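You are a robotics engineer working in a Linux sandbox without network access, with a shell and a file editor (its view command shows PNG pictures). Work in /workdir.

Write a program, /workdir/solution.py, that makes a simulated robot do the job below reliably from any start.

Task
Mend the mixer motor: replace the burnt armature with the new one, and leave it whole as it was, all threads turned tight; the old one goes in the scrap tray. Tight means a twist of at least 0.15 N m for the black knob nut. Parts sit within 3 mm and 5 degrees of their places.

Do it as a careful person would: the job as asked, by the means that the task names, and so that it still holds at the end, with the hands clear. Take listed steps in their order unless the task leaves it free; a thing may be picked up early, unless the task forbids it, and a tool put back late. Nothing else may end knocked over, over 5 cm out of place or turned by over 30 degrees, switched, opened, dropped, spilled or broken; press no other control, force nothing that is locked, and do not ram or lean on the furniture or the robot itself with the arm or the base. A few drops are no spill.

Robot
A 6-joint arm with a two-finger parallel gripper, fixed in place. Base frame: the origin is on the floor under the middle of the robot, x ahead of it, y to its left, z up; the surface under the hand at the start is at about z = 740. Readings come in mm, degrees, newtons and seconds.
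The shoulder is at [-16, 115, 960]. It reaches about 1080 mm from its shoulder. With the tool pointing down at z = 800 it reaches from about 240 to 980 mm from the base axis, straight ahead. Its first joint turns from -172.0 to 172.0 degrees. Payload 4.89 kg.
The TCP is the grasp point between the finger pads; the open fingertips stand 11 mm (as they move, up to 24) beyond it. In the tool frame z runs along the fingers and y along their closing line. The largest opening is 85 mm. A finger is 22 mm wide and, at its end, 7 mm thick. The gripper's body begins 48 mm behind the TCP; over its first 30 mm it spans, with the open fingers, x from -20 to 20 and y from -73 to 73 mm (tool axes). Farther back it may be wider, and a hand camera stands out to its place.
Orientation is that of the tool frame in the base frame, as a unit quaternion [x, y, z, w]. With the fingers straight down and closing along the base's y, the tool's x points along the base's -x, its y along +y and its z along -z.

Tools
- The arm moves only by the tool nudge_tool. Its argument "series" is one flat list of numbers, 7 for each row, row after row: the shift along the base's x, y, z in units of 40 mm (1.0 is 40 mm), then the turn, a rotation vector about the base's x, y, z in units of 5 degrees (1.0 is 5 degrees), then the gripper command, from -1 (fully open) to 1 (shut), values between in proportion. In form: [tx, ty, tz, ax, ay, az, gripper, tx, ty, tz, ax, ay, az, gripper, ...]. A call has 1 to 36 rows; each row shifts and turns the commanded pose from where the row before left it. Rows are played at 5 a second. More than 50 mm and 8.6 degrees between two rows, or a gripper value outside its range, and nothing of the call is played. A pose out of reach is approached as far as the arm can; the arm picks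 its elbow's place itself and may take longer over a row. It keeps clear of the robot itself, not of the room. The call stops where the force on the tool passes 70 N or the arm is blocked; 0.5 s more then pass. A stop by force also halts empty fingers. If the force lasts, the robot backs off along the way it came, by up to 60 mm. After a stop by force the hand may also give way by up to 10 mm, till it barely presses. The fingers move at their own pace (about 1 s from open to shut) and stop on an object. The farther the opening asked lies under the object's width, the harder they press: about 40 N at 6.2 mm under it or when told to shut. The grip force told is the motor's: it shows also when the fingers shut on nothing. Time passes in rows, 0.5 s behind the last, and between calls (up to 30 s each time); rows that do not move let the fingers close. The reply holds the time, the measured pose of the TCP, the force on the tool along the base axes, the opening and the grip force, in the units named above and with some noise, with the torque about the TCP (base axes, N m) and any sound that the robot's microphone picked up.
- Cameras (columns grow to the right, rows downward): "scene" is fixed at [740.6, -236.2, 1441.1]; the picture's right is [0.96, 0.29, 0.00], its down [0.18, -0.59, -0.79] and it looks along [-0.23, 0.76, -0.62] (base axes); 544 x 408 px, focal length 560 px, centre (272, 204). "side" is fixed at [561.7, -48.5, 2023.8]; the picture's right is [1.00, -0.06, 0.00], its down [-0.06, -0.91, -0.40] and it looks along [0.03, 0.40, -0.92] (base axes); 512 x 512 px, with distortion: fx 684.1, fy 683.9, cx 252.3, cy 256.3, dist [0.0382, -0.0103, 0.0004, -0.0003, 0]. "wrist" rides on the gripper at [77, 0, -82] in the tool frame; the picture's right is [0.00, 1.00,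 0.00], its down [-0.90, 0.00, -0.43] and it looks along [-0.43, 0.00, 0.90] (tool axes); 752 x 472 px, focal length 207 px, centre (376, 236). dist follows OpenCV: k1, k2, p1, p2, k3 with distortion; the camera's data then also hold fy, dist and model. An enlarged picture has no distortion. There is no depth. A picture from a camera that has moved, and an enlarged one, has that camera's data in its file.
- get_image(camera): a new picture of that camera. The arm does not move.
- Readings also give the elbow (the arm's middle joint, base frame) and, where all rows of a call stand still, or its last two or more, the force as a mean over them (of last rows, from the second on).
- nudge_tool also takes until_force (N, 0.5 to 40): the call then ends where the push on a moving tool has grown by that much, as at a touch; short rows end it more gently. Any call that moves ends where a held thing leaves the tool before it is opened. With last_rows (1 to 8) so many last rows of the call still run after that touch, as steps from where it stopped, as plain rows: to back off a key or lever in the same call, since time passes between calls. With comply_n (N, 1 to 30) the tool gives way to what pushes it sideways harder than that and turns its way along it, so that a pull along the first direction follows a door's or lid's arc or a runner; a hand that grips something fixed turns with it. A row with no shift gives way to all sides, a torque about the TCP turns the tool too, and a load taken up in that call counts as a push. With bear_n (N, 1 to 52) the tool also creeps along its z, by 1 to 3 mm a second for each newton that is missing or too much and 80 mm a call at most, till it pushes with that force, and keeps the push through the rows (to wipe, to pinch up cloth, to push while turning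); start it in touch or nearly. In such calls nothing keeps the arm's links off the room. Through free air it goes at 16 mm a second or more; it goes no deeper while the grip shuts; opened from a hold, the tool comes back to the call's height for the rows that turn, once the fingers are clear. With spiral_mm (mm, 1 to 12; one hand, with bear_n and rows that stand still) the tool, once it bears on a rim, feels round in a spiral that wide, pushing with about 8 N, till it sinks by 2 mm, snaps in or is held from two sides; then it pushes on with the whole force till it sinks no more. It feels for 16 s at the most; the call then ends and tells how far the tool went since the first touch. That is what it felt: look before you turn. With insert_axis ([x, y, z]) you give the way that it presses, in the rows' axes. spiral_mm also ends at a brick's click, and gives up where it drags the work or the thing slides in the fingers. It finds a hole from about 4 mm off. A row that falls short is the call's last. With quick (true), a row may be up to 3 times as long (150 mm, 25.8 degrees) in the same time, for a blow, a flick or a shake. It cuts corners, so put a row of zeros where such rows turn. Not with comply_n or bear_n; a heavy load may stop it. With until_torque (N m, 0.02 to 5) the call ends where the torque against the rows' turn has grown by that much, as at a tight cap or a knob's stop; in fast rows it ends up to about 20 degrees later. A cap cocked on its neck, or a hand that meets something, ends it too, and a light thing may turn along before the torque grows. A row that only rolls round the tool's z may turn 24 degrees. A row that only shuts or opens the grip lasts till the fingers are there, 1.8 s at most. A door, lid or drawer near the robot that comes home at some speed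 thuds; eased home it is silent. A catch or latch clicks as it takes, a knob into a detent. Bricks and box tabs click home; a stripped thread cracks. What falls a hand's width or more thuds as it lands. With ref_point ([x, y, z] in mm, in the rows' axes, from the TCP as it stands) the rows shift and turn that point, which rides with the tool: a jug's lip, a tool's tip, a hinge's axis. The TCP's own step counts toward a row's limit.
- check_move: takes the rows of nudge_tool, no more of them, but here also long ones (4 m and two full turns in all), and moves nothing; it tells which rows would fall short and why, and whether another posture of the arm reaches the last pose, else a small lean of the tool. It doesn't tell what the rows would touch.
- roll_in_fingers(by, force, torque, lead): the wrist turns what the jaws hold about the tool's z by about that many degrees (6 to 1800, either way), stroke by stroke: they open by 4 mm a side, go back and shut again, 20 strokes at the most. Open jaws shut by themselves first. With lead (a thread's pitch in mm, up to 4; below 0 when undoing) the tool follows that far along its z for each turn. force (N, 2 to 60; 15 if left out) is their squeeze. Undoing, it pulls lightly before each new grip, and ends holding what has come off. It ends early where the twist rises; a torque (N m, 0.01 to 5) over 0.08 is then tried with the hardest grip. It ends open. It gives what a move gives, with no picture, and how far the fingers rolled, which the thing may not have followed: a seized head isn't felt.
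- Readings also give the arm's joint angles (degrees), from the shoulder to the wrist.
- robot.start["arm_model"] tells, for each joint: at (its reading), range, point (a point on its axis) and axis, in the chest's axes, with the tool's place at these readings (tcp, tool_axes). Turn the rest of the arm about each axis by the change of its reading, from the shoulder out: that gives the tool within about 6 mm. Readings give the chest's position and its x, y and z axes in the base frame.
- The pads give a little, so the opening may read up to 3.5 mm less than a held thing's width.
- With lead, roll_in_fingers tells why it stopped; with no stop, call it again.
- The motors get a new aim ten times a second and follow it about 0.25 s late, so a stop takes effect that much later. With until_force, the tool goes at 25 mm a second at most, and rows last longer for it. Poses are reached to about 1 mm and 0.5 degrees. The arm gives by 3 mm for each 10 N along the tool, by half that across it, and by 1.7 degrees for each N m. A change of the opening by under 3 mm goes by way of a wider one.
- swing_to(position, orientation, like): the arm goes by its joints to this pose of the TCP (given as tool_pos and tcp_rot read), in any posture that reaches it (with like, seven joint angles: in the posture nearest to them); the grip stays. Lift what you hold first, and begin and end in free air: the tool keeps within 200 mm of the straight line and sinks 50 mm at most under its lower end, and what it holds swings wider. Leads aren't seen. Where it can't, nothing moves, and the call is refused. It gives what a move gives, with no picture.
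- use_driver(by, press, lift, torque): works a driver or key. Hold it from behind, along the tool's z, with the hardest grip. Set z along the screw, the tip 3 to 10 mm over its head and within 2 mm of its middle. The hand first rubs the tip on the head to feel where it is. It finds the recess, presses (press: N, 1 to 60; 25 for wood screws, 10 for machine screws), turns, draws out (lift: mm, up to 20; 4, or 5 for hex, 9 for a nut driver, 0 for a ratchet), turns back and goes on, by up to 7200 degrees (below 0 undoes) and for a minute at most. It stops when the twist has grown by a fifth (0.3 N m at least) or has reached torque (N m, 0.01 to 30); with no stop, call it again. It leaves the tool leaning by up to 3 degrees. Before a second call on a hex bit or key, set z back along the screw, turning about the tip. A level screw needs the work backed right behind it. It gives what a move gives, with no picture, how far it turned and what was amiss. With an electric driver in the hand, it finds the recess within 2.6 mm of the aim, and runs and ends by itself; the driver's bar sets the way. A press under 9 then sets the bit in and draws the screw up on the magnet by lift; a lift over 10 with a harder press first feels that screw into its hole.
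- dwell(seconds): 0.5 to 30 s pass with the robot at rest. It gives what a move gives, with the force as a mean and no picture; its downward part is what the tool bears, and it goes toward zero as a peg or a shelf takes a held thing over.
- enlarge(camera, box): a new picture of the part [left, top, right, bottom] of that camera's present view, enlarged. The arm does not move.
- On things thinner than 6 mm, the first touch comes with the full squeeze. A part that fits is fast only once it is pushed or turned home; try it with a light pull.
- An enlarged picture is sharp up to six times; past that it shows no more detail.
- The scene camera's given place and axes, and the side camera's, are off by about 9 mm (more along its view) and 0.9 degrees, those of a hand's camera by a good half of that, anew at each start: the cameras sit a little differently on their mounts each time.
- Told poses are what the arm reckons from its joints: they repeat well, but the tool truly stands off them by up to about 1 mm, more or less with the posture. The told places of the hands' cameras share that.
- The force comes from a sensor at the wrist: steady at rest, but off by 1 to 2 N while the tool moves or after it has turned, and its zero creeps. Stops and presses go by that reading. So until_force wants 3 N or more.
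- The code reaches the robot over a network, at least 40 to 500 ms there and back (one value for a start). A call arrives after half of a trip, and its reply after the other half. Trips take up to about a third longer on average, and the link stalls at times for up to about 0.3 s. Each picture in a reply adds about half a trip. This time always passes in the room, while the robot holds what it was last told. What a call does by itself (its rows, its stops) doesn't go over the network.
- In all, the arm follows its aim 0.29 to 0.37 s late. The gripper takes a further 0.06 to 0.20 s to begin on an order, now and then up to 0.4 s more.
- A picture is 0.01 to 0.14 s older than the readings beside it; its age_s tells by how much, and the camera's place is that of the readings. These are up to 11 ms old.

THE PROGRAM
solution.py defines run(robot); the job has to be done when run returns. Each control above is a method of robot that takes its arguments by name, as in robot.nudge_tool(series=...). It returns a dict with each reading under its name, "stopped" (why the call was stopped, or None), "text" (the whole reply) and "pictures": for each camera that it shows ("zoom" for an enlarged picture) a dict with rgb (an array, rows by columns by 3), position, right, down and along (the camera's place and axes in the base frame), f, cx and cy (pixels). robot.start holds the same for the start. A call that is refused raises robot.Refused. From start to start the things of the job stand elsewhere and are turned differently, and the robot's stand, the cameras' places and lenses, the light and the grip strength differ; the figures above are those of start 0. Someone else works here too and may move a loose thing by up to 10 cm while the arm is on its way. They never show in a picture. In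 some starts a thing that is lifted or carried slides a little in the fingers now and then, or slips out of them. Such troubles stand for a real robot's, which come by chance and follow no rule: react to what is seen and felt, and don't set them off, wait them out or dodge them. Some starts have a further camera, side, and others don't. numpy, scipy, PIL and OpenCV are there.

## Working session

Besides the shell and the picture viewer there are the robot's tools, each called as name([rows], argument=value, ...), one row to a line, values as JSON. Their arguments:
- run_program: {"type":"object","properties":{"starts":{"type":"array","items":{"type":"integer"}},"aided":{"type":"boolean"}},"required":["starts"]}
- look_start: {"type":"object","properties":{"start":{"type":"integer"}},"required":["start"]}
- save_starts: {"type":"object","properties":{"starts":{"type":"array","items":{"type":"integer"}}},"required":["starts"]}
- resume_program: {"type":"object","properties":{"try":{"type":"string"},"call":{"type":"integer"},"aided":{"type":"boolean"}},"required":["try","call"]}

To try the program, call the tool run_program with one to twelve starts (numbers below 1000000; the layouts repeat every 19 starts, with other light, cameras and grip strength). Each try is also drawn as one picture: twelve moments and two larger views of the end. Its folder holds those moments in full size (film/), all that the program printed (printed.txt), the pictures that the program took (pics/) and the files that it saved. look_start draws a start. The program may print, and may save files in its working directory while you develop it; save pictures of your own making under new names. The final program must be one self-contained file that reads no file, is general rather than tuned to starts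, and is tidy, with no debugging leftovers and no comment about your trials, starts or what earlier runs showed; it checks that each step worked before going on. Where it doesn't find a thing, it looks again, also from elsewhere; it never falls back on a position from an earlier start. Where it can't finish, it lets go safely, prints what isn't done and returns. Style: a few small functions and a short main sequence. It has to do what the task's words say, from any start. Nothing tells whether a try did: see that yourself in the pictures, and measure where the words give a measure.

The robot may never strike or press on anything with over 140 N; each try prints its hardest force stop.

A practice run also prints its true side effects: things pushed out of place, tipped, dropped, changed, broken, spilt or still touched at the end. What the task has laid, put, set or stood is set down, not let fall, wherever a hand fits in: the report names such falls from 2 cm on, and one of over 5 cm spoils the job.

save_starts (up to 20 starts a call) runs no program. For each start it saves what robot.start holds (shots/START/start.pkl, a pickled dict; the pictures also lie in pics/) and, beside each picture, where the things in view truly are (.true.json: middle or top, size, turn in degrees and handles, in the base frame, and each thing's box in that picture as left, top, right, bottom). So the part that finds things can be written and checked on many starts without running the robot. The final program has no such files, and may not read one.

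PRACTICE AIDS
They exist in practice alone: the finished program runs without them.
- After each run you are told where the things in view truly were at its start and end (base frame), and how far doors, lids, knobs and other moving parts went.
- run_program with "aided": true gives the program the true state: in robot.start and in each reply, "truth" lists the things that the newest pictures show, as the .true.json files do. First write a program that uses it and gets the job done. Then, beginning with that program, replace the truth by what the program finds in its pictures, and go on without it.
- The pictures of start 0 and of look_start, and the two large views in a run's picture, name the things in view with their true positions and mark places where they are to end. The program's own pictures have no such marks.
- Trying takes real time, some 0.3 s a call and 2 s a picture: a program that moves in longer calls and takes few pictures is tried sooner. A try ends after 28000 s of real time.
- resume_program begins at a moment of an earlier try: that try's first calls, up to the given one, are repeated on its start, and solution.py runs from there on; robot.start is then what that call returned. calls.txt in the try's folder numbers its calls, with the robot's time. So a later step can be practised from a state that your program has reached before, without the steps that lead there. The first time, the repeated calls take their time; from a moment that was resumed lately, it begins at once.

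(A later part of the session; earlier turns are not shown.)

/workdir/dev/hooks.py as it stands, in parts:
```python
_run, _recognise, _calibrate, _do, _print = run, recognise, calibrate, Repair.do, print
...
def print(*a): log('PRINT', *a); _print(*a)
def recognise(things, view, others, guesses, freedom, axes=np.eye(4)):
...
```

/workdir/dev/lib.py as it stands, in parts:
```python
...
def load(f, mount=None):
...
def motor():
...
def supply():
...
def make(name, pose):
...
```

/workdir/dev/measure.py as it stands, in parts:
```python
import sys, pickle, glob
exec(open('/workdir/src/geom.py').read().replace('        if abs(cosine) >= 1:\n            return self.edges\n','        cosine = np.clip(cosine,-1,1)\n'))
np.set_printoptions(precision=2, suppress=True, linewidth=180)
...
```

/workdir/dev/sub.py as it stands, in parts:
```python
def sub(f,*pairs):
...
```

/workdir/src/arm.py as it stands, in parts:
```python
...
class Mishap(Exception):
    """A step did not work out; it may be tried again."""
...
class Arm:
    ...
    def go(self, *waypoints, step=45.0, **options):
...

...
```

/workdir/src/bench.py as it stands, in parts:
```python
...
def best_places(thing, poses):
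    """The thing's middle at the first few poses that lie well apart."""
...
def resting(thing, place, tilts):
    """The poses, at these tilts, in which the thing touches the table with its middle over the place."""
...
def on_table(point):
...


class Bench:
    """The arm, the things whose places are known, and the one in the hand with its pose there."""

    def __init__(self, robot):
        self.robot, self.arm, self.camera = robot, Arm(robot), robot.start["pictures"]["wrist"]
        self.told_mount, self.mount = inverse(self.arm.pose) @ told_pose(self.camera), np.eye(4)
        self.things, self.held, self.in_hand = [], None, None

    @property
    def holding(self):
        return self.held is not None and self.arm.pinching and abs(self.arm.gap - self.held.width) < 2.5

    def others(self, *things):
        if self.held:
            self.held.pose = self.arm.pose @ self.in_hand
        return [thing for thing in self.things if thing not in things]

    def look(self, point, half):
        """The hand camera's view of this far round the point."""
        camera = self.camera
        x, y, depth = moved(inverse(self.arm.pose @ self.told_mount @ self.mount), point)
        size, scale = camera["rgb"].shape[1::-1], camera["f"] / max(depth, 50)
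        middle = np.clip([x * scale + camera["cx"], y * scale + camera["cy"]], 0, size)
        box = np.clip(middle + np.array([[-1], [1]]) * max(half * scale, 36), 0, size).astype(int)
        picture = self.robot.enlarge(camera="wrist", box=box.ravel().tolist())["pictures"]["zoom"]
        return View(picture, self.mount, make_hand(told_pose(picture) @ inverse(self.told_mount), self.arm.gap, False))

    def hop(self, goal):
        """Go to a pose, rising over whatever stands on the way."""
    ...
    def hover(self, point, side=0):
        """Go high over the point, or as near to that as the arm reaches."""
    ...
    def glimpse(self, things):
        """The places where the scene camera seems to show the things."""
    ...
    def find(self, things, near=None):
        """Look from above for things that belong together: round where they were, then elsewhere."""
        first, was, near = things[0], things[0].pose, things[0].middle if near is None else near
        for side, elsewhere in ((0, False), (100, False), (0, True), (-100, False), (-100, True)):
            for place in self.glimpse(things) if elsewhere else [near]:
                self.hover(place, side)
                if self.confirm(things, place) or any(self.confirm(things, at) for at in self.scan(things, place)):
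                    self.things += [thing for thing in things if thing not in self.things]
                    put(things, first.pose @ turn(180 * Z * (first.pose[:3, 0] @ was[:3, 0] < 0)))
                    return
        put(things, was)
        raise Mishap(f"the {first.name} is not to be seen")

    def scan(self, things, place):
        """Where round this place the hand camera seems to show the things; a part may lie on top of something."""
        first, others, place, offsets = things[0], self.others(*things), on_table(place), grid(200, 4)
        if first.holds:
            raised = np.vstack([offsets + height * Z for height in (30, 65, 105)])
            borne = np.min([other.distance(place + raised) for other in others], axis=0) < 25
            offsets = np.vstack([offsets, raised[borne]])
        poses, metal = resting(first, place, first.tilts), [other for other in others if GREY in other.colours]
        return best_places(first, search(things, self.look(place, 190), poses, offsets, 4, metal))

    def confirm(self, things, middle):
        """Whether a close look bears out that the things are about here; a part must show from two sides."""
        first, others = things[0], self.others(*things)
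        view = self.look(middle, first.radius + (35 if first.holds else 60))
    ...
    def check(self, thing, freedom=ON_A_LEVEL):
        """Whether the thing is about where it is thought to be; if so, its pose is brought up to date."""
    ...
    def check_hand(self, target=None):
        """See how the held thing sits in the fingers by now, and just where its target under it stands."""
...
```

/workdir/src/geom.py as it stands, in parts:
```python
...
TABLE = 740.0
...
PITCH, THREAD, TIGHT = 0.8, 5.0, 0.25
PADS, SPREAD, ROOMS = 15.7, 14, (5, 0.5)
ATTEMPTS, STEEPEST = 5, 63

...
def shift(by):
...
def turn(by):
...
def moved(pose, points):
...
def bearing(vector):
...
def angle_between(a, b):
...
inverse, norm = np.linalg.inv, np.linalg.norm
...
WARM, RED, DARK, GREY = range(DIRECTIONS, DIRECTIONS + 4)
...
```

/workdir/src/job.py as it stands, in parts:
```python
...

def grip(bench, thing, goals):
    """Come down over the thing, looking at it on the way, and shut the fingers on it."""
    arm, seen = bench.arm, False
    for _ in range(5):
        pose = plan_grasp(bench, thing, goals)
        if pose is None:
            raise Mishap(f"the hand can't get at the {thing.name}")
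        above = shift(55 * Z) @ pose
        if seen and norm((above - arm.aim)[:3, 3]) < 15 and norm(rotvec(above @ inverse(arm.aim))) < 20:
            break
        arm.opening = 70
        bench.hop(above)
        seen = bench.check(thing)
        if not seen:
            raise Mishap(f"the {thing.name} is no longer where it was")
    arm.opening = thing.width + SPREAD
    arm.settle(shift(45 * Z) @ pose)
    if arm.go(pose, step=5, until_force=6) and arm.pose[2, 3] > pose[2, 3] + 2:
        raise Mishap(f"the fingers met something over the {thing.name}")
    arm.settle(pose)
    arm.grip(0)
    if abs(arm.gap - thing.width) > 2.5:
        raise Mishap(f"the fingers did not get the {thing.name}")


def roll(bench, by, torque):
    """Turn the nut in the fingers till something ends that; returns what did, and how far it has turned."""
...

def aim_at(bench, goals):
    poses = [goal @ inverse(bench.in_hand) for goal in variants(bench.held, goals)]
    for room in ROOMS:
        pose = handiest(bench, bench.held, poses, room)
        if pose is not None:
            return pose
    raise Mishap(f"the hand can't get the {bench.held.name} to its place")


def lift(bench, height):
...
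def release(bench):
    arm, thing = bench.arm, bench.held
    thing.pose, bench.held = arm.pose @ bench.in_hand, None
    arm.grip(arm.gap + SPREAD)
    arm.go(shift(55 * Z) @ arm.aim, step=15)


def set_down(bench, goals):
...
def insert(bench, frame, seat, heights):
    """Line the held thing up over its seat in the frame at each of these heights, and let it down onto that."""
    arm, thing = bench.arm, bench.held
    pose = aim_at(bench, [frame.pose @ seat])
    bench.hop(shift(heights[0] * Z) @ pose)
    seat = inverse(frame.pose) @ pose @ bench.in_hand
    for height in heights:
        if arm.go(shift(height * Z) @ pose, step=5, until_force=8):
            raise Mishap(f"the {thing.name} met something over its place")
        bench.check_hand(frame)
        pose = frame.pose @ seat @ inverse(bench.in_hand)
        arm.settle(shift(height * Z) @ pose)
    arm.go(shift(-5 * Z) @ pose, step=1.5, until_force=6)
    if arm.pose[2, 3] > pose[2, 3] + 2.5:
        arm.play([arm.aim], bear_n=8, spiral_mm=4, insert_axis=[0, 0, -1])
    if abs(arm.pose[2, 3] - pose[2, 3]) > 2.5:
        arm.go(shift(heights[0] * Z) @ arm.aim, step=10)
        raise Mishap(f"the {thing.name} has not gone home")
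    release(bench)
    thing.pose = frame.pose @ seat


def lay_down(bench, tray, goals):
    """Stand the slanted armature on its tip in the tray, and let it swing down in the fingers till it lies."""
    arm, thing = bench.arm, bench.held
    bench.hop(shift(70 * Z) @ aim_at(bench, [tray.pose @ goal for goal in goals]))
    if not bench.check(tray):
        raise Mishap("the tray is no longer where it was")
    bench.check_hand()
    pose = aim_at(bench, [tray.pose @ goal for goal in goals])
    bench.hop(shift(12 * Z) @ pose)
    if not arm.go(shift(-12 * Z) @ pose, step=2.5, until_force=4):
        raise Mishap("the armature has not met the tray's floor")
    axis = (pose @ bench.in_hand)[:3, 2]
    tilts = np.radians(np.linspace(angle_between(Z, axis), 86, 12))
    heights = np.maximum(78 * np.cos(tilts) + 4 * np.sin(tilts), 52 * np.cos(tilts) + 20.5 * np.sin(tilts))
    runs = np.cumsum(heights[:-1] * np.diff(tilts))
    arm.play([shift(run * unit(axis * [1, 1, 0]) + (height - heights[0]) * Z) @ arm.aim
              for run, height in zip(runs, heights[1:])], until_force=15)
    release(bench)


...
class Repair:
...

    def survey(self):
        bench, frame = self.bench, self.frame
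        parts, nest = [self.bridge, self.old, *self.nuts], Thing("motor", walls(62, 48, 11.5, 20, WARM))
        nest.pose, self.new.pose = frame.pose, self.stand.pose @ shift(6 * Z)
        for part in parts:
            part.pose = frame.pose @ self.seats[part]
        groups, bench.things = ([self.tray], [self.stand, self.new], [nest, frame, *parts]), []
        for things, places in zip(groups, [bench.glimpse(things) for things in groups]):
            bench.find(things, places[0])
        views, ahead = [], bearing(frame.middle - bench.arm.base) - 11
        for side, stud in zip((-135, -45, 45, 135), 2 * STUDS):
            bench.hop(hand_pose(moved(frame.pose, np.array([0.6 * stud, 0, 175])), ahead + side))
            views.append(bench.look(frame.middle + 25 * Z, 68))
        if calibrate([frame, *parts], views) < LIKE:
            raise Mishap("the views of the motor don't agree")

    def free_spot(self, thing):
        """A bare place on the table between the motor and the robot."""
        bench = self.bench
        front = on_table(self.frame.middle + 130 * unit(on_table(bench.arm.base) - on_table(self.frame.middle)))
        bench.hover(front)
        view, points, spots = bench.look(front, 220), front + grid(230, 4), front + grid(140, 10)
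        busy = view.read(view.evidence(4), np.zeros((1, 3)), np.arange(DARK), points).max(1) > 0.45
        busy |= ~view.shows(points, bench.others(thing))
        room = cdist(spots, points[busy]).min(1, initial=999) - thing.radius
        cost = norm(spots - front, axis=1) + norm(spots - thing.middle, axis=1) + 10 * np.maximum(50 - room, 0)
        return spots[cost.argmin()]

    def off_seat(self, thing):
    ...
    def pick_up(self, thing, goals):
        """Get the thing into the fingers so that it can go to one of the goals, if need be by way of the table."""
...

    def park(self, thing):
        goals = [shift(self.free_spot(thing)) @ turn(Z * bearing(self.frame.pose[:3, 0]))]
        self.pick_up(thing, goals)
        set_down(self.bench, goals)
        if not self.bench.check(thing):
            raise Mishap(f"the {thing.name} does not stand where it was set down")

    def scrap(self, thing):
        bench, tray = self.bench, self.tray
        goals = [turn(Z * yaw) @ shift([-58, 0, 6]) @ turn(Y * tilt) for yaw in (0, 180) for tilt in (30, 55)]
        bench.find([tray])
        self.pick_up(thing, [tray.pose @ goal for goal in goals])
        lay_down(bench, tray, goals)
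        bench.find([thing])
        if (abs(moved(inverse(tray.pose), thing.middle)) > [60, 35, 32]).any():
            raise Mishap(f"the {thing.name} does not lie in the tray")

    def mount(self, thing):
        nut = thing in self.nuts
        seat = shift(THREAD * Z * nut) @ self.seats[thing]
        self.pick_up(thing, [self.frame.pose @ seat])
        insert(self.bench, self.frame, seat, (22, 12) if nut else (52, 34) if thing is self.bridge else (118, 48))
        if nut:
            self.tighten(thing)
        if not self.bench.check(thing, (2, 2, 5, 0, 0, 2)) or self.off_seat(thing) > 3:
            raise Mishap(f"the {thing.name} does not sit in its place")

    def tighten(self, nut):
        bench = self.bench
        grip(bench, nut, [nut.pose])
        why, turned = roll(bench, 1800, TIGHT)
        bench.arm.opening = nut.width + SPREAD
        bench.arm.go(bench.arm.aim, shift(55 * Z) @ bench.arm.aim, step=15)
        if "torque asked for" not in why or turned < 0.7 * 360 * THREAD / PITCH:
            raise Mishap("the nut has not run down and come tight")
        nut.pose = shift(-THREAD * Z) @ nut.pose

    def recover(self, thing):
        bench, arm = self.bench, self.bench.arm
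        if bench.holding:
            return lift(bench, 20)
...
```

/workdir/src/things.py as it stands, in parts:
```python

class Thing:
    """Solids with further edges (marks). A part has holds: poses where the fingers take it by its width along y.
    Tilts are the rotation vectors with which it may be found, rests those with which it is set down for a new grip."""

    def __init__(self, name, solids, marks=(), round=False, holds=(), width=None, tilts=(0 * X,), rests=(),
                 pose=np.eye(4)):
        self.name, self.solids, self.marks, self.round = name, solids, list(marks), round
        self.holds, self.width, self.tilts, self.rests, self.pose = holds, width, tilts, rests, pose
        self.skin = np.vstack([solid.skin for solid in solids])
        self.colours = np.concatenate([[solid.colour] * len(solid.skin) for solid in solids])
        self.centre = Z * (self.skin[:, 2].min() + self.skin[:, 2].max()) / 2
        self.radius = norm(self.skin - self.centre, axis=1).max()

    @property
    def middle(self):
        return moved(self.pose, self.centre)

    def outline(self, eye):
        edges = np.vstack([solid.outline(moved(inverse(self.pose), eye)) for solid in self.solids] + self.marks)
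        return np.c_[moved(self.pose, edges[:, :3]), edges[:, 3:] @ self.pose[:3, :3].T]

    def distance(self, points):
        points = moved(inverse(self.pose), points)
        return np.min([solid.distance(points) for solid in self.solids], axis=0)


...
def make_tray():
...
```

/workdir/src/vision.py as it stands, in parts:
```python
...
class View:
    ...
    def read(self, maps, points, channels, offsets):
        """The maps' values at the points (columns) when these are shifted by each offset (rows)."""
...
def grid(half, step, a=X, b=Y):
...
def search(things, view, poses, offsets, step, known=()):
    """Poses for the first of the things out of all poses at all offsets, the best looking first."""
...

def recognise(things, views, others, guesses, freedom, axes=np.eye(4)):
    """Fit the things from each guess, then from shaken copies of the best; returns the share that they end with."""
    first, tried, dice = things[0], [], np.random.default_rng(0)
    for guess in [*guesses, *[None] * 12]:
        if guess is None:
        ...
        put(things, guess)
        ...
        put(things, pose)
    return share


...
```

```bash
cd /workdir && for f in dev/{spy,hooks,fast,lib,sub,show,see,cases,t1,t10,t12}.py dev/ev.sh ev.sh; do echo "#### $f"; cat $f 2>/dev/null; done; ls; ls shots | head -30; ls -d tries/* runs/* 2>/dev/null | tail -20
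```

```text
#### dev/spy.py


import pickle
np.set_printoptions(precision=2, suppress=True, linewidth=200)
def log(*a):
    with open('log.txt', 'a') as f: f.write(' '.join(map(str, a)) + '\n')
class Spy:
    """development wrapper: logs calls, saves pictures with the state and (aided) the truth"""
    def __init__(s, robot):
        s.r = robot; s.start = robot.start; s.Refused = robot.Refused; s.state = robot.start; s.n = 0
    def __getattr__(s, name):
        def call(**k):
            r = getattr(s.r, name)(**k); s.n += 1
            if 'tool_pos' in r:
                s.state = r
                known = ('clock', 'tool_pos', 'tcp_rot', 'ft_force', 'wrist_torque', 'finger_gap', 'grasp_force', 'joint', 'elbow', 'chest', 'stopped', 'mean')
                T = np.eye(4); T[:3, :3] = Rotation.from_quat(r['tcp_rot']).as_matrix(); h, l = heading_and_lean(T)
                log(s.n, name[:5], len(k.get('series', [])) // 7, {a: b for a, b in k.items() if a != 'series'} or '', 't', r['clock'], r['tool_pos'], 'h%.0f l%.1f' % (h, norm(l)), 'F', r['ft_force'], 'Tz', r['wrist_torque'][2], 'gap', r['finger_gap'], r['grasp_force'], 'j7', r['joint angles'][-1], (r['stopped'] or '')[:110].split(';')[0], [x for x in r['text'].split('\n') if not x.startswith(known)] or '')
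            for c, p in r.get('pictures', {}).items():
                s.truth = r.get('truth') or []
                q = {a: b for a, b in p.items() if a != 'rgb'}; q['png'] = cv2.imencode('.png', p['rgb'])[1]
                pickle.dump(dict(pic=q, state={a: b for a, b in s.state.items() if a not in ('pictures', 'truth')}, truth=r.get('truth'), tag=s.tag), open(f"z{s.n:03d}_{k['camera']}.pkl", 'wb'))
                log(s.n, ' pic', k['camera'], s.tag, [(t['name'][:5], *map(int, t['centre']), int(t['yaw']), t['tilt']) for t in r.get('truth', []) if 0] or '')
            return r
        return call
    tag = ''
#### dev/hooks.py


_run, _recognise, _calibrate, _do, _print = run, recognise, calibrate, Repair.do, print
SPY = []
def pp(P): return '%s tilt %.1f yaw %.1f' % (P[:3, 3].round(1), angle_between(Z, P[:3, 2]), bearing(P[:3, 0]))
def vs(t):
    c = sorted([q for q in SPY[0].truth if t.name in q['name'] and 'centre' in q], key=lambda q: norm(t.middle - q['centre']))
    return '%s tilt %.1f' % (t.middle.round(), angle_between(Z, t.pose[:3, 2])) + (' err %s t%s' % ((t.middle - c[0]['centre']).round(1), c[0]['tilt']) if c else '')
def print(*a): log('PRINT', *a); _print(*a)
def recognise(things, view, others, guesses, freedom, axes=np.eye(4)):
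    was = things[0].pose
    r = _recognise(things, view, others, guesses, freedom, axes); t = things[0]
    extra = ''
    if freedom is IN_THE_FINGERS:
        pads = axes @ shift(PADS * Z); d = inverse(pads) @ t.pose @ inverse(was) @ pads; extra = 'slide %s %s' % (d[:3, 3].round(1), rotvec(d).round(1))
    log('   SEE', SPY[0].n, t.name, '%.2f' % r, vs(t), extra)
    pickle.dump(dict(mount=view.mount, things=[(t.name, t.pose) for t in things], others=[(t.name, t.pose) for t in others], was=was, r=r), open('s%03d.pkl' % SPY[0].n, 'wb'))
    return r
def calibrate(things, views):
    r = _calibrate(things, views); log('   CAL %.2f' % r, pp(things[0].pose), views[0].mount[:3, 3], rotvec(views[0].mount)); return r
def _logged_do(self, step, *things):
    log('STEP', step.__name__, [t.name for t in things], 'frame', pp(self.frame.pose))
    pickle.dump(dict(mount=self.bench.mount, things=[(t.name, t.pose) for t in self.bench.things]), open('state%03d.pkl' % SPY[0].n, 'wb'))
    return _do(self, step, *things)
Repair.do = _logged_do
def run(robot):
    SPY.append(Spy(robot)); _run(SPY[0])
_confirm = Bench.confirm
def confirm(self, things, middle):
    r = _confirm(self, things, middle); log('   CONFIRM', r, middle.round(), vs(things[0])); return r
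Bench.confirm = confirm
#### dev/fast.py


_roll = roll
def roll(bench, by, torque):
    arm, sign, turned = bench.arm, np.sign(by), 0
    def spin(to, lead=0, **k):
        d = to - arm.reading['joint angles'][-1]; n = int(abs(d) / 23.9) + 1
        arm.play([shift(-Z * lead * d * t / 360) @ turn_at(arm.aim, -d * t) for t in np.arange(1, n + 1) / n], **k); return abs(d)
    def turn_at(p, d): return p @ turn(Z * -d)
    for i in range(6):
        arm.grip(36); spin(-sign * 158); arm.grip(0); turned += spin(sign * 158, PITCH)
    arm.grip(36); spin(0)
    why, more = _roll(bench, by, torque)
    return why, turned + more
#### dev/lib.py
import pickle, glob, json, time, sys, os
for f in ('geom','things','arm','vision','bench','job'): exec(open(f'/workdir/src/{f}.py').read())
np.set_printoptions(precision=2, suppress=True, linewidth=200)
def campose(p):
    C = shift(p['position']); C[:3,:3] = Rotation.from_matrix(np.c_[p['right'], p['down'], p['along']]).as_matrix(); return C
def toolpose(s):
    T = shift(s['tool_pos']); T[:3,:3] = Rotation.from_quat(s['tcp_rot']).as_matrix(); return T
NOM = shift([76.9, 0, -81.5]) @ turn(Z * 90) @ turn(X * -25.5)
def load(f, mount=None):
    d = pickle.load(open(f,'rb')); p = d['pic']; s = d['state']
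    if 'rgb' not in p: p['rgb'] = cv2.imdecode(p['png'],1)
    hand = make_hand(toolpose(s), s['finger_gap'])
    if 'wrist' in f: hand.solids = hand.solids[:-2]
    v = View(p, np.eye(4) if mount is None else mount, hand); v.tag = d.get('tag'); v.truth = d.get('truth'); v.tool = toolpose(s); v.d = d
    return v
def truth(tr, name):
    return [t for t in tr if t['name']==name]
def draw(v, things, others=(), text='', colour=(0,255,0), im=None):
    if im is None: im = v.rgb[:,:,::-1].astype(np.uint8).copy()
    for a in v.pixels(seen_edges(things, v, others)[:,:3]): cv2.circle(im,(int(a[0]*16),int(a[1]*16)),14,colour,-1,cv2.LINE_AA,4)
    cv2.putText(im,text,(5,22),0,.7,(0,255,255),2); return im
def sheet(ims, f='/tmp/b.png', cols=3, k=.75):
    ims=[cv2.resize(i,(int(752*k),int(472*k)),interpolation=cv2.INTER_AREA) for i in ims]; ims+=[ims[0]*0]*(-len(ims)%cols)
    cv2.imwrite(f,np.vstack([np.hstack(ims[i:i+cols]) for i in range(0,len(ims),cols)]))
def motor():
    m=[make_frame(), make_bridge(), make_nut(), make_nut(), make_armature('old',DARK)]
    for t,p in zip(m[1:],([0,0,84],[40,0,108],[-40,0,108],[0,0,10])): t.pose=shift(p)
    return m
def supply():
    s=[Thing('stand',[drum((0,18),36,WARM)],round=True), make_armature('new',RED)]; s[1].pose=shift(6*Z); return s
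def tray(): return [Thing('tray', walls(84,46.5,2,29.5,RED)+[block((-84,84),(-46.5,46.5),(0,3),RED)])]
def at(tr,name,i=0):
    t=truth(tr,name); return np.array(t[i].get('centre',t[i].get('top'))) if t else np.full(3,np.nan)
def make(name, pose):
    t = {'motor frame':make_frame,'bearing bridge':make_bridge,'knob nut':make_nut,'scrap tray':make_tray,'burnt armature':lambda:make_armature(name,DARK),'new armature':lambda:make_armature(name,RED),
         'armature stand':lambda:Thing(name,[drum((0,18),36,WARM)],round=True),'motor':lambda:Thing(name,walls(62,48,11.5,20,WARM))}[name]()
    t.pose=pose; return t
def seen(run,n):
    s=pickle.load(open(f'/workdir/runs/{run}/s{n:03d}.pkl','rb')); v=load(f'/workdir/runs/{run}/z{n:03d}_wrist.pkl',s['mount'])
    return v,[make(*t) for t in s['things']],[make(*t) for t in s['others']],s
#### dev/sub.py
def sub(f,*pairs):
    s=open(f).read()
    for a,b in pairs:
        if isinstance(a,tuple):
            i=s.index(a[0]); j=s.index(a[1],i) if a[1] else len(s); s=s[:i]+b+s[j:]
        else:
            assert a in s,(f,a); s=s.replace(a,b)
    open(f,'w').write(s)
#### dev/show.py
"""show.py run [from [to]] : compact log"""
import sys,re
run=sys.argv[1]; a=int(sys.argv[2]) if len(sys.argv)>2 else 0; b=int(sys.argv[3]) if len(sys.argv)>3 else 10**6; n=0
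for l in open(f'/workdir/runs/{run}/log.txt'):
    m=re.match(r'(\d+) ',l)
    if m: n=int(m[1])
    if not a<=n<=b: continue
    l=l.rstrip().replace('nudge ','n').replace("'until_force': ",'uf').replace('the force on the tool changed by as much as was asked','TOUCH').replace("'",'').replace(', ',',')
    l=re.sub(r' +',' ',re.sub(r'\.0\b','',l)); l=re.sub(r' t [\d.]+| Tz \S+| j7 \S+','',l)
    print(l[:230])
#### dev/see.py
"""see.py run:n ... : overlay of what was recognised"""
exec(open('/workdir/dev/lib.py').read()); ims=[]
for a in sys.argv[1:]:
    run,ns=a.split(':')
    for n in map(int,ns.split(',')):
        if os.path.exists(f'/workdir/runs/{run}/s{n:03d}.pkl'):
            v,th,ot,s=seen(run,n); ims.append(draw(v,th,ot,f'{run[9:]}:{n} {likeness(th,v,ot)[0]:.2f}'))
        else: ims.append(load(glob.glob(f'/workdir/runs/{run}/z{n:03d}_*.pkl')[0]).rgb[:,:,::-1].astype(np.uint8))
sheet(ims,cols=min(len(ims),2 if len(ims)==4 else 3),k=.7)
#### dev/cases.py
"""collect hover pictures with loose parts in them"""
exec(open('/workdir/dev/lib.py').read()); import re
out=[]
for run in sorted(glob.glob('/workdir/runs/0[1-9][0-9]_*')):
    if int(run.split('/')[-1][:3])<14: continue
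    states=sorted((int(re.findall(r'(\d+)\.pkl',f)[0]),f) for f in glob.glob(run+'/s*.pkl'))
    for f in sorted(glob.glob(run+'/z*_wrist.pkl')):
        n=int(re.findall(r'z(\d+)',f)[0]); d=pickle.load(open(f,'rb'))
        if d['state']['tool_pos'][2]<1030 or not d['truth']: continue
        st=[s for k,s in states if k<=n and k>14]
        if not st: continue
        s=pickle.load(open(st[-1],'rb')); known=s['things']+s.get('others',[])
        if (s['mount']==np.eye(4)).all(): continue
        p=d['pic']; C=campose(p)@s['mount']; half=236/p['f']*(C[2,3]-760)/-C[2,2]
        centre=C[:3,:3]@[(376-p['cx'])/p['f'],(236-p['cy'])/p['f'],1]; centre=C[:3,3]+centre*(760-C[2,3])/centre[2]
        for t in d['truth']:
            name=t['name'].replace('black ','')
            if name not in ('knob nut','bearing bridge','burnt armature','new armature'): continue
            q=moved(inverse(C),np.array(t['centre'])); uv=q[:2]/q[2]*p['f']+[p['cx'],p['cy']]
            m=(25 if 'nut' in name else 45)*p['f']/q[2]
            if q[2]>0 and m<uv[0]<752-m and m<uv[1]<472-m and t['centre'][2]<900 and norm((t['centre']-centre)[:2])<200:
                out.append(dict(f=f,run=run.split('/')[-1],n=n,name=name,t=t,mount=s['mount'],known=known,wide=half>130,centre=centre,half=half))
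pickle.dump(out,open('/tmp/cases.pkl','wb'))
from collections import Counter; print(sorted(Counter((c['wide'],c['name'],round(c['t']['tilt'],-1),c['t']['centre'][2]>790) for c in out).items()))
#### dev/t1.py
exec(open('/workdir/dev/lib.py').read())
for s in sorted(map(int,os.listdir('/workdir/shots'))):
    st=pickle.load(open(f'/workdir/shots/{s}/start.pkl','rb')); p=st['pictures']['scene']; tr=sum([json.load(open(f))['things'] for f in glob.glob(f'/workdir/shots/{s}/pics/*.true.json')],[])
    v=View(p,campose(p),np.eye(4),make_hand(toolpose(st),85)); C=v.pose
    c=C[:3,3]+C[:3,2]*(TABLE-C[2,3])/C[2,2]; out=[]; t0=time.time()
    for g,name,yaws in ((motor(),'bearing bridge',range(0,180,12)),(tray(),'mixer scrap',range(0,180,10)),(supply(),'new armature',[0])):
        r=search(g,v,[shift(c)@turn(Z*y) for y in yaws],grid(600,7),7)
        t=at(tr,name)[:2]
        bad=[a for a,b in r if norm(b[:2,3]-r[0][1][:2,3])>60]
        out.append(f'{(r[0][1][:2,3]-t).round()} {r[0][0]:.2f}/{bad[0] if bad else 0:.2f} d{norm(t-c[:2]):.0f}')
    print(s,*out,'%.1fs'%(time.time()-t0),sep=' | ')
#### dev/t10.py
"""single close view: find the part in any pose"""
exec(open('/workdir/dev/lib.py').read()); cv2.setNumThreads(1)
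cases=[c for c in pickle.load(open('/tmp/cases.pkl','rb')) if not c['wide'] and norm((c['t']['centre']-c['centre'])[:2])<45]
seen_=set(); keep=[]
for c in cases:
    v=pickle.load(open(c['f'],'rb'))['state']; key=(c['run'],c['name'],*np.round(np.array(c['t']['centre'])/10),round(heading_and_lean(toolpose(v))[0]/40))
    if key not in seen_: seen_.add(key); keep.append(c)
def one(c):
    rng=np.random.default_rng(c['n']); t0=time.time()
    v=load(c['f'],c['mount']); first=make(c['name'],np.eye(4)); true=np.array(c['t']['centre']); middle=true+rng.normal(0,4,3)+unit(true-v.pose[:3,3])*rng.uniform(-25,10)
    others=[make(*k) for k in c['known'] if k[0]!=c['name']]; things=[first]
    sight=unit(middle - v.pose[:3, 3]); gs=guess_poses(first,v,middle); t1=time.time(); o=''
    for guesses in [gs]:
        r=recognise(things,[v],others,guesses,ANYHOW); e=first.middle-true; dt=angle_between(Z,first.pose[:3,2])-c['t']['tilt']
        o+=' | %.2f lat %4.1f dep %5.1f tilt %4.0f%s'%(r,norm(np.cross(e,sight)),e@sight,dt,'*' if abs(dt)>6 or norm(np.cross(e,sight))>2.5 else ' ')
    return f"{c['run'][9:]:>3}:{c['n']:3} {c['name'][:5]} t{c['t']['tilt']:3}"+o+' %.1f %.1f'%(t1-t0,time.time()-t1)
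from multiprocessing import Pool
with Pool(2) as p:
    for l in p.imap(one,keep): print(l)
#### dev/t12.py
"""wide scans: rank of the true place"""
exec(open('/workdir/dev/lib.py').read()); cv2.setNumThreads(1)
cases=[c for c in pickle.load(open('/tmp/cases.pkl','rb')) if c['wide'] and c['n']>30 and (len(sys.argv)<2 or c['run'][:3]>=sys.argv[1])]
from collections import Counter
seen_=set(); keep=[]; cnt=Counter()
for c in cases:
    v=pickle.load(open(c['f'],'rb'))['state']; key=(c['run'],c['name'],*np.round(np.array(c['t']['centre'])/10),round(heading_and_lean(toolpose(v))[0]/80))
    cl=(c['name'],round(c['t']['tilt'],-1),c['t']['centre'][2]>790)
    if key not in seen_ and cnt[cl]<14: seen_.add(key); keep.append(c); cnt[cl]+=1
def one(c):
    t0=time.time(); v=load(c['f'],c['mount']); first=make(c['name'],np.eye(4)); true=np.array(c['t']['centre'])
    b=Bench.__new__(Bench); b.held=None; b.things=[t for t in (make(*k) for k in c['known']) if t.name!=c['name'] or 'nut' in t.name and norm(t.middle-true)>15]; b.look=lambda *a:v
    if not v.shows(true[None]+0.,[])[0]: return
    ps=b.scan([first],c['centre']); sight=unit(true-v.pose[:3,3]); d=[norm(np.cross(p-true,sight)) for p in ps]
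    rank=next((i for i,x in enumerate(d) if x<10+.3*first.radius),-1)
    return f"{c['run'][1:3]}/{c['run'][9:]}:{c['n']} {c['name'][:5]} t{c['t']['tilt']} z{true[2]:.0f} rank {rank} {np.round(d)} {time.time()-t0:.1f}"
from multiprocessing import Pool
with Pool(2) as p: out=[l for l in p.imap(one,keep) if l]
print(len(out)); print('\n'.join(l for l in out if 'rank 0' not in l))
#### dev/ev.sh
#!/bin/bash
# ev.sh RUN pattern before after
python /workdir/dev/show.py $1 | grep -v " pic " | grep -m${5:-1} -B$3 -A$4 "$2" | cut -c1-${W:-170}
#### ev.sh
build.sh
dev
pics
runs
shots
solution.py
src
start0
truth_table.py
0
1
10
11
12
13
14
15
16
17
18
2
3
4
5
6
7
8
9
runs/013_start13
runs/013_start3
runs/013_start6
runs/013_start8
runs/014_start0
runs/014_start1
runs/014_start13
runs/014_start8
runs/015_start1
runs/015_start10
runs/015_start14
runs/015_start15
runs/015_start16
runs/015_start18
runs/015_start21
runs/015_start22
runs/015_start23
runs/015_start24
runs/015_start25
runs/015_start7
```

View /workdir/start0/pics/000_scene.png

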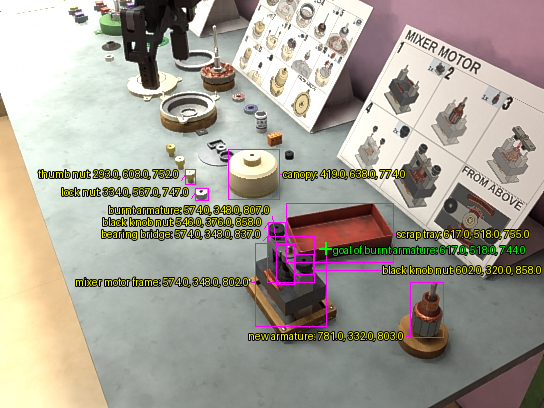

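```bash
cd /workdir && cp -r src /tmp/src_bak_$(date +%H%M) && cat > /tmp/e1.py <<'EOF'
exec(open('/workdir/dev/sub.py').read())
sub('src/geom.py',("ATTEMPTS, STEEPEST = 5, 63","ATTEMPTS, STEEPEST = 10, 63"))
sub('src/things.py',("        self.skin = np.vstack([solid.skin for solid in solids])","        self.haunts, self.skin = [], np.vstack([solid.skin for solid in solids])"))
sub('src/vision.py',("[*guesses, *[None] * 12]","[*guesses, *[None] * 2 * int(max(freedom))]"))
sub('src/bench.py',
("""                if self.confirm(things, place) or any(self.confirm(things, at) for at in self.scan(things, place)):
""","""                if any(self.confirm(things, spot) for spot in self.scan(things, place)):
"""),
(('    def scan(','    def confirm('),'''    def scan(self, things, place):
        """The place, the things' haunts under it, and where round it the hand camera seems to show them."""
        first, others, offsets = things[0], self.others(*things), grid(200, 4)
        yield from [place] + [haunt for haunt in first.haunts[-2:] if norm((haunt - place)[:2]) < 40]
        if first.holds:
            raised = np.vstack([offsets + height * Z for height in (30, 65, 105)])
            borne = np.min([other.distance(on_table(place) + raised) for other in others], axis=0) < 25
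            offsets = np.vstack([offsets, raised[borne]])
        self.hop(self.perch)
        view, alike = self.look(on_table(place), 190), [it for it in others if it.holds or GREY in it.colours]
        yield from best_places(first, search(things, view, resting(first, place, first.tilts), offsets, 4, alike))

'''))
EOF
python /tmp/e1.py; grep -n "hover" src/*.py; python dev/see.py 015_start7:12,13,14,15 2>&1 | tail -3; ls runs/015_start7 | grep z0 | head -30
```

```text
src/bench.py:87:    def hover(self, point, side=0):
src/bench.py:111:                self.hover(place, side)
src/bench.py:142:        self.hover(first.middle, 100 if self.arm.wrist_turn(self.arm.aim) > -50 else -50)
src/job.py:208:        bench.hover(front)
src/job.py:309:    job.bench.hover(job.frame.middle)
    else: ims.append(load(glob.glob(f'/workdir/runs/{run}/z{n:03d}_*.pkl')[0]).rgb[:,:,::-1].astype(np.uint8))
                          ~~~~~~~~~~~~~~~~~~~~~~~~~~~~~~~~~~~~~~~~~~~~~~~~^^^
IndexError: list index out of range
z001_scene.pkl
z002_scene.pkl
z003_scene.pkl
z005_wrist.pkl
z007_wrist.pkl
z008_wrist.pkl
z009_wrist.pkl
z011_wrist.pkl
z012_wrist.pkl
z013_wrist.pkl
z015_wrist.pkl
z017_wrist.pkl
z019_wrist.pkl
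z021_wrist.pkl
z023_wrist.pkl
z025_wrist.pkl
z036_wrist.pkl
z038_wrist.pkl
z043_wrist.pkl
z045_wrist.pkl
z047_wrist.pkl
z059_wrist.pkl
z061_wrist.pkl
z066_wrist.pkl
z068_wrist.pkl
z070_wrist.pkl
z078_wrist.pkl
z080_wrist.pkl
z085_wrist.pkl
z087_wrist.pkl
```

```bash
cd /workdir && cat > /tmp/e2.py <<'EOF'
exec(open('/workdir/dev/sub.py').read())
sub('src/bench.py',("        self.hop(self.perch)\n",""))
sub('dev/hooks.py',("def recognise(things, view, others","def recognise(things, views, others"),("_recognise(things, view, others","_recognise(things, views, others"),("mount=view.mount","mount=views[0].mount"))
EOF
python /tmp/e2.py; python dev/see.py 015_start7:15,17,19,21; python dev/show.py 015_start7 | grep -n "STEP\|SEE" | cut -c1-150 | head -70
```

```text
1:STEP survey [] frame [0. 0. 0.] tilt 0 yaw 0
7: SEE 5 scrap tray 0.70 [652. 558. 755.] tilt 0 err [ 0.9 7.1 -0.3] t0
11: SEE 7 armature stand 0.41 [825. 435. 749.] tilt 0 err [1.7 9.3 0. ] t0
15: SEE 9 armature stand 0.73 [820. 432. 749.] tilt 0 err [-3.1 6.5 -0. ] t0
19: SEE 11 motor 0.34 [580. 420. 750.] tilt 0 err [ 5.6 0.8 -52. ] t0
23: SEE 13 motor 0.58 [573. 426. 750.] tilt 0 err [ -1. 6.8 -52. ] t0
34:STEP park [knob nut] frame [573.9 419. 740. ] tilt 0 yaw -45.1
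39: SEE 25 knob nut 0.93 [602. 391. 858.] tilt 0 err [0. 0.8 0. ] t0
51: SEE 36 knob nut 0.93 [601. 390. 884.] tilt 1.2 err [-0.6 -0. -1.8] t0 slide [-1.2 0. 2.7] [ 0.1 0.5 -0. ]
54: SEE 38 knob nut 0.94 [474. 338. 774.] tilt 0.1 err [ 0.4 0.6 -1.5] t1 slide [-0.4 0. 0.5] [ 0. 0. -0.]
60: SEE 43 knob nut 0.86 [474. 336. 750.] tilt 0 err [-0.3 0.1 0. ] t0
61:STEP park [knob nut] frame [573.9 419. 740. ] tilt 0 yaw -45.1
66: SEE 47 knob nut 0.93 [546. 447. 858.] tilt 0 err [-0.4 0.3 -0. ] t0
79: SEE 59 knob nut 0.92 [546. 447. 886.] tilt 0.9 err [ 0.5 0.7 -0.5] t1 slide [-0. 0.1 1.4] [ 0. 0.6 -0. ]
82: SEE 61 knob nut 0.94 [433. 407. 775.] tilt 0.7 err [-0.3 0.1 -0.6] t1 slide [ 0.2 -0. -0.1] [0. 0.4 0. ]
88: SEE 66 knob nut 0.91 [434. 406. 750.] tilt 0 err [-0.5 0.2 0. ] t0
89:STEP park [bearing bridge] frame [573.9 419. 740. ] tilt 0 yaw -45.1
94: SEE 70 bearing bridge 0.85 [574. 419. 837.] tilt 0 err [-0.2 0.8 0.5] t0
103: SEE 78 bearing bridge 0.88 [574. 419. 882.] tilt 0.5 err [-0.4 0.9 0.2] t0 slide [-0.2 0.3 0.1] [0. 0.6 0.1]
106: SEE 80 bearing bridge 0.91 [543. 237. 778.] tilt 0.1 err [-0.1 -0.1 -0.5] t0 slide [-0.2 0.1 0.2] [-0.1 -0.2 0.1]
112: SEE 85 bearing bridge 0.87 [543. 237. 753.] tilt 0 err [-0. -0.1 0.5] t0
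113:STEP scrap [burnt armature] frame [573.9 419. 740. ] tilt 0 yaw -45.1
116: SEE 87 scrap tray 0.86 [652. 551. 755.] tilt 0 err [ 1. 0.4 -0.3] t0
120: SEE 89 burnt armature 0.82 [574. 419. 807.] tilt 0 err [-0.5 0.6 -0. ] t0
132: SEE 100 burnt armature 0.77 [574. 419. 852.] tilt 0.2 err [ 0.1 -0.4 -0. ] t0 slide [-0.5 0. -0. ] [-0.2 0.1 -0. ]
135: SEE 102 scrap tray 0.56 [652. 551. 755.] tilt 0 err [ 1.2 0.2 -0.3] t0
137: SEE 103 burnt armature 0.77 [681. 547. 865.] tilt 30.1 err [-0.3 -0.1 0.3] t30 slide [ 0.1 0. -0.2] [ 0. -0.1 0. ]
145: SEE 110 burnt armature 0.60 [645. 558. 758.] tilt 93.1 err [-0.2 1.2 -4.9] t90
149:STEP mount [new armature] frame [573.9 419. 740. ] tilt 0 yaw -45.1
152: SEE 114 new armature 0.87 [822. 427. 803.] tilt 0 err [-0.7 0.6 -0. ] t0
162: SEE 123 new armature 0.80 [822. 427. 821.] tilt 0.3 err [-0. -0.2 0.6] t0 slide [ 0.1 0.3 -0.1] [ 0.1 -0.3 0. ]
166: SEE 126 new armature 0.79 [574. 418. 925.] tilt 0.2 err [0.1 0.5 0.3] t0 slide [ 0. -0. 0.] [ 0. 0. -0.]
173: SEE 132 new armature 0.80 [574. 419. 854.] tilt 0.4 err [-0.1 0.7 0.2] t0 slide [-0.2 0. 0.3] [-0. 0.2 0. ]
181: SEE 139 new armature 0.88 [574. 419. 808.] tilt 0 err [-0.5 0.1 0.5] t0
182:STEP mount [bearing bridge] frame [573.6 418.7 740. ] tilt 0 yaw -45
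185: SEE 141 bearing bridge 0.88 [543. 237. 753.] tilt 0 err [-0.1 -0. 0.5] t0
195: SEE 150 bearing bridge 0.91 [543. 237. 770.] tilt 0.4 err [-0.4 0.7 -0.6] t0 slide [-0.1 -0.1 0.1] [-0. 0.4 0. ]
199: SEE 153 bearing bridge 0.91 [574. 418. 889.] tilt 0.3 err [-0.4 0.3 0.1] t0 slide [ 0. -0. -0.] [0. 0. 0.]
206: SEE 159 bearing bridge 0.89 [573. 418. 872.] tilt 0.1 err [-0. 0.2 -0.3] t0 slide [-0.1 0. 0.1] [ 0. -0.1 0. ]
215: SEE 167 bearing bridge 0.83 [574. 418. 837.] tilt 0 err [-0. -0. -0.1] t0
216:STEP mount [knob nut] frame [574.1 418.2 740. ] tilt 0 yaw -44.9
219: SEE 169 knob nut 0.83 [474. 336. 750.] tilt 0 err [-0.4 0.2 0. ] t0
226: SEE 175 knob nut 0.91 [473. 336. 768.] tilt 1.9 err [-0.9 0.1 -0.2] t0 slide [0.2 0.1 0.2] [-0. 1.9 -0. ]
230: SEE 178 knob nut 0.89 [603. 390. 884.] tilt 1.2 err [-0. 0.1 -0.8] t2 slide [-1. 0.1 1.2] [-0. -1.1 -0. ]
235: SEE 182 knob nut 0.90 [603. 391. 875.] tilt 0.3 err [ 0.8 0.8 -1.9] t1 slide [-0.3 -0. 0.3] [-0. -0.1 -0. ]
242: SEE 188 knob nut 0.96 [602. 390. 863.] tilt 0 err [-0.5 0.4 0. ] t0
253: SEE 198 knob nut 0.96 [602. 391. 858.] tilt 0 err [-0.4 0.5 -0.1] t0
254:STEP mount [knob nut] frame [573.8 418.8 740. ] tilt 0 yaw -44.9
257: SEE 200 knob nut 0.83 [434. 406. 750.] tilt 0 err [-0.1 0. 0. ] t0
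269: SEE 211 knob nut 0.94 [434. 407. 768.] tilt 1.1 err [-0.3 0.5 -0.2] t0 slide [0.2 0.4 0.5] [ 0. 1. -0.]
273: SEE 214 knob nut 0.84 [545. 447. 886.] tilt 0.7 err [-0.7 0.2 -0.5] t1 slide [ 0.1 0.1 -0. ] [ 0. -0.5 0. ]
277: SEE 217 knob nut 0.85 [545. 447. 875.] tilt 0.3 err [ 0.5 0. -1.1] t1 slide [-0.4 -0. 0.4] [-0. 0.1 -0. ]
285: SEE 224 knob nut 0.93 [545. 447. 863.] tilt 0 err [-0.1 0.1 -0. ] t0
299: SEE 237 knob nut 0.92 [545. 447. 858.] tilt 0 err [-0.1 0.2 -0.4] t0
```

View /tmp/b.png

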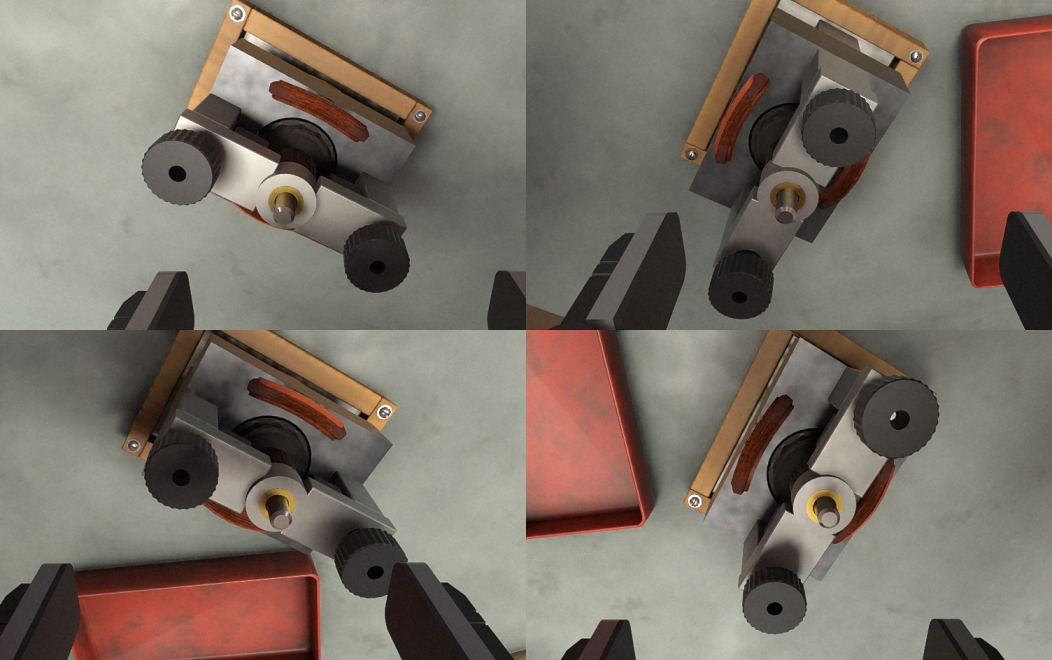

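```bash
cd /workdir && cat > /tmp/e3.py <<'EOF'
exec(open('/workdir/dev/sub.py').read())
sub('src/geom.py',('''    def outline(self, eye):
        edges = np.vstack([solid''','''    @property
    def upright(self):
        return angle_between(Z, self.pose[:3, 2]) < 15

    def outline(self, eye):
        edges = np.vstack([solid''')) if 'class Thing' in open('src/geom.py').read() else sub('src/things.py',('''    def outline(self, eye):
        edges = np.vstack([solid''','''    @property
    def upright(self):
        return angle_between(Z, self.pose[:3, 2]) < 15

    def outline(self, eye):
        edges = np.vstack([solid'''))
sub('src/job.py',
('''    grip(bench, thing, goals)
    in_hand =''','''    grip(bench, thing, goals)
    thing.haunts.append(thing.middle)
    in_hand ='''),
('''    bench.hop(shift(heights[0] * Z) @ pose)
    seat =''','''    thing.haunts.append(moved(frame.pose @ seat, thing.centre))
    bench.hop(shift(heights[0] * Z) @ pose)
    seat ='''),
('''    arm.go(shift(-5 * Z) @ pose, step=1.5, until_force=6)
''','''    touched = arm.go(shift(-8 * Z) @ pose, step=1.5, until_force=6)
'''),
("    if abs(arm.pose[2, 3] - pose[2, 3]) > 2.5:","    if not touched or arm.pose[2, 3] > pose[2, 3] + 2.5:"),
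(('def lay_down(','    if not arm.go(shift(-12'),'''def slanted(floor):
    """The poses from which an armature that stands on its tip comes to lie in the middle of the floor."""
    return [floor @ turn(Z * yaw) @ shift([-58, 0, 6]) @ turn(Y * tilt) for yaw in (0, 180) for tilt in (30, 55)]


def lay_down(bench, floor):
    """Stand the slanted armature on its tip, and let it swing down in the fingers till it lies."""
    arm = bench.arm
    bench.check_hand()
    pose = aim_at(bench, slanted(floor))
    bench.hop(shift(12 * Z) @ pose)
'''),
("has not met the tray's floor","has not met the floor"),
(('    def survey(','        bench, frame = self.bench, self.frame\n'),'''    def survey(self, frame):
        """Find the tray, the new armature and the motor, and learn from the motor how the hand camera sits."""
'''),
("        bench, frame = self.bench, self.frame\n","        bench = self.bench\n"),
(('    def park(',None),'''    def park(self, thing):
        """Stand the part upright on the table."""
        bench = self.bench
        if bench.held or not thing.upright or thing.pose[2, 3] > TABLE + 5:
            goals = [shift(self.free_spot(thing)) @ turn(Z * bearing(self.frame.pose[:3, 0]))]
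            self.pick_up(thing, goals)
            set_down(bench, goals)
            if not bench.check(thing):
                raise Mishap(f"the {thing.name} does not stand where it was set down")

    def in_tray(self, thing):
        return not self.bench.held and (abs(moved(inverse(self.tray.pose), thing.middle)) < [60, 35, 32]).all()

    def scrap(self, thing):
        """Lay the armature in the tray."""
        bench, tray = self.bench, self.tray
        bench.find([tray])
        if self.in_tray(thing):
            return
        self.pick_up(thing, slanted(tray.pose))
        bench.hop(shift(70 * Z) @ aim_at(bench, slanted(tray.pose)))
        if not bench.check(tray):
            raise Mishap("the tray is no longer where it was")
        lay_down(bench, tray.pose)
        bench.find([thing])
        if not self.in_tray(thing):
            raise Mishap(f"the {thing.name} does not lie in the tray")

    def mount(self, thing):
        """Put the part in its place in the motor."""
        nut = thing in self.nuts
        seat = shift(THREAD * Z * nut) @ self.seats[thing]
        if not thing.upright and thing is not self.new:
            self.park(thing)
        self.pick_up(thing, [self.frame.pose @ seat])
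        insert(self.bench, self.frame, seat, (22, 12) if nut else (52, 34) if thing is self.bridge else (118, 48))
        if nut:
            tighten(self.bench, thing)
        if not self.bench.check(thing, (2, 2, 5, 0, 0, 2)) or self.off_seat(thing) > (4 if nut else 3):
            raise Mishap(f"the {thing.name} does not sit in its place")

    def withdraw(self, frame):
        """Set down whatever is still in the fingers, and take the hand clear."""
        bench, thing = self.bench, self.bench.held
        if thing in (self.old, self.new):
            lay_down(bench, shift(self.free_spot(thing)))
        elif thing:
            set_down(bench, resting(thing, self.free_spot(thing), (0 * X, *thing.rests)))
        bench.hover(frame.middle)

    def recover(self, thing):
        """After a mishap: free the hand, and see where a part that it doesn't hold has got to."""
        bench, arm = self.bench, self.bench.arm
        if bench.holding:
            return lift(bench, 20)
        bench.let_go()
        if arm.pinching:
            arm.go(shift(-50 * Z) @ arm.aim, step=2.5, until_force=5)
        arm.grip(min(85, max(arm.gap + SPREAD, 36)))
        if thing in self.seats:
            bench.find([thing])
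            if thing.upright and self.off_seat(thing) < 8:
                seat = self.frame.pose @ self.seats[thing]
                thing.pose = shift(Z * np.clip(thing.pose[2, 3] - seat[2, 3], 0, THREAD)) @ seat

    def attempt(self, step, thing):
        """Whether the step gets done, at once or after some mishaps."""
        for again in range(ATTEMPTS):
            try:
                if again:
                    self.recover(thing)
                step(thing)
                return True
            except (Mishap, self.bench.robot.Refused) as mishap:
                print(f"Trouble in '{step.__name__} the {thing.name}': {mishap}")
        return False


def run(robot):
    job = Repair(robot)
    steps = [(job.survey, job.frame),
             *[(job.park, part) for part in (*job.nuts, job.bridge)],
             (job.scrap, job.old),
             *[(job.mount, part) for part in (job.new, job.bridge, *job.nuts)]]
    while steps and job.attempt(*steps[0]):
        steps.pop(0)
    job.attempt(job.withdraw, job.frame)
    for step, thing in steps:
        print(f"Not done: {step.__name__} the {thing.name}")
'''),
('def aim_at(','''def tighten(bench, nut):
    arm = bench.arm
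    grip(bench, nut, [nut.pose])
    why, turned = roll(bench, 1800, TIGHT)
    arm.opening = nut.width + SPREAD
    arm.go(arm.aim, shift(55 * Z) @ arm.aim, step=15)
    if "torque asked for" not in why or turned < 0.7 * 360 * THREAD / PITCH:
        raise Mishap("the nut has not run down and come tight")
    nut.pose = shift(-THREAD * Z) @ nut.pose


def aim_at('''),
('''    arm, thing = bench.arm, bench.held
    thing.pose, bench.held = arm.pose @ bench.in_hand, None
    arm.grip(arm.gap + SPREAD)
    arm.go(shift(55 * Z) @ arm.aim, step=15)''','''    bench.let_go()
    bench.arm.grip(bench.arm.gap + SPREAD)
    bench.arm.go(shift(55 * Z) @ bench.arm.aim, step=15)'''))
sub('src/bench.py',('''    def look(''','''    def let_go(self):
        if self.held:
            self.held.pose, self.held = self.arm.pose @ self.in_hand, None

    def look('''))
sub('dev/hooks.py',("Repair.do, print","Repair.attempt, print"),("Repair.do = ","Repair.attempt = "))
EOF
python /tmp/e3.py && ./build.sh dev/spy.py dev/hooks.py
cat > dev/t1.py <<'EOF'
"""scene glimpse on the saved starts"""
exec(open('/workdir/dev/lib.py').read()); cv2.setNumThreads(1)
class R:
    def __init__(s, st): s.start=st
    def get_image(s, camera): return s.start
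def one(s):
    st=pickle.load(open(f'/workdir/shots/{s}/start.pkl','rb')); tr=sum([json.load(open(f))['things'] for f in glob.glob(f'/workdir/shots/{s}/pics/*.true.json')],[])
    b=Bench(R(st)); out=[]; t0=time.time(); m=[make('motor',np.eye(4))]+motor()
    for g,name in ((m,'bearing bridge'),([make_tray()],'scrap tray'),(supply(),'new armature')):
        t=[q for q in tr if name in q['name'] and 'goal' not in q['name']][0]; t=np.array(t.get('centre',t.get('top')))
        out.append(str([int(norm((p-t)[:2])) for p in b.glimpse(g)][:3]))
    return f'{s} '+' | '.join(out)+' %.1fs'%(time.time()-t0)
from multiprocessing import Pool
with Pool(2) as p: print('\n'.join(p.map(one,sorted(map(int,os.listdir('/workdir/shots'))))))
EOF
export OMP_NUM_THREADS=1 OPENBLAS_NUM_THREADS=1; time python dev/t1.py
```

```text
1092 solution.pymultiprocessing.pool.RemoteTraceback: 
"""
Traceback (most recent call last):
  File "/workdir/dev/t1.py", line 10, in one
    t=[q for q in tr if name in q['name'] and 'goal' not in q['name']][0]; t=np.array(t.get('centre',t.get('top')))
      ~~~~~~~~~~~~~~~~~~~~~~~~~~~~~~~~~~~~~~~~~~~~~~~~~~~~~~~~~~~~~~~~^^^
IndexError: list index out of range
"""

The above exception was the direct cause of the following exception:

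Traceback (most recent call last):
  File "/workdir/dev/t1.py", line 14, in <module>
    with Pool(2) as p: print('\n'.join(p.map(one,sorted(map(int,os.listdir('/workdir/shots'))))))
                                       ~~~~~^^^^^^^^^^^^^^^^^^^^^^^^^^^^^^^^^^^^^^^^^^^^^^^^^^^
IndexError: list index out of range

real	0m8.314s
user	0m13.020s
sys	0m1.500s
```

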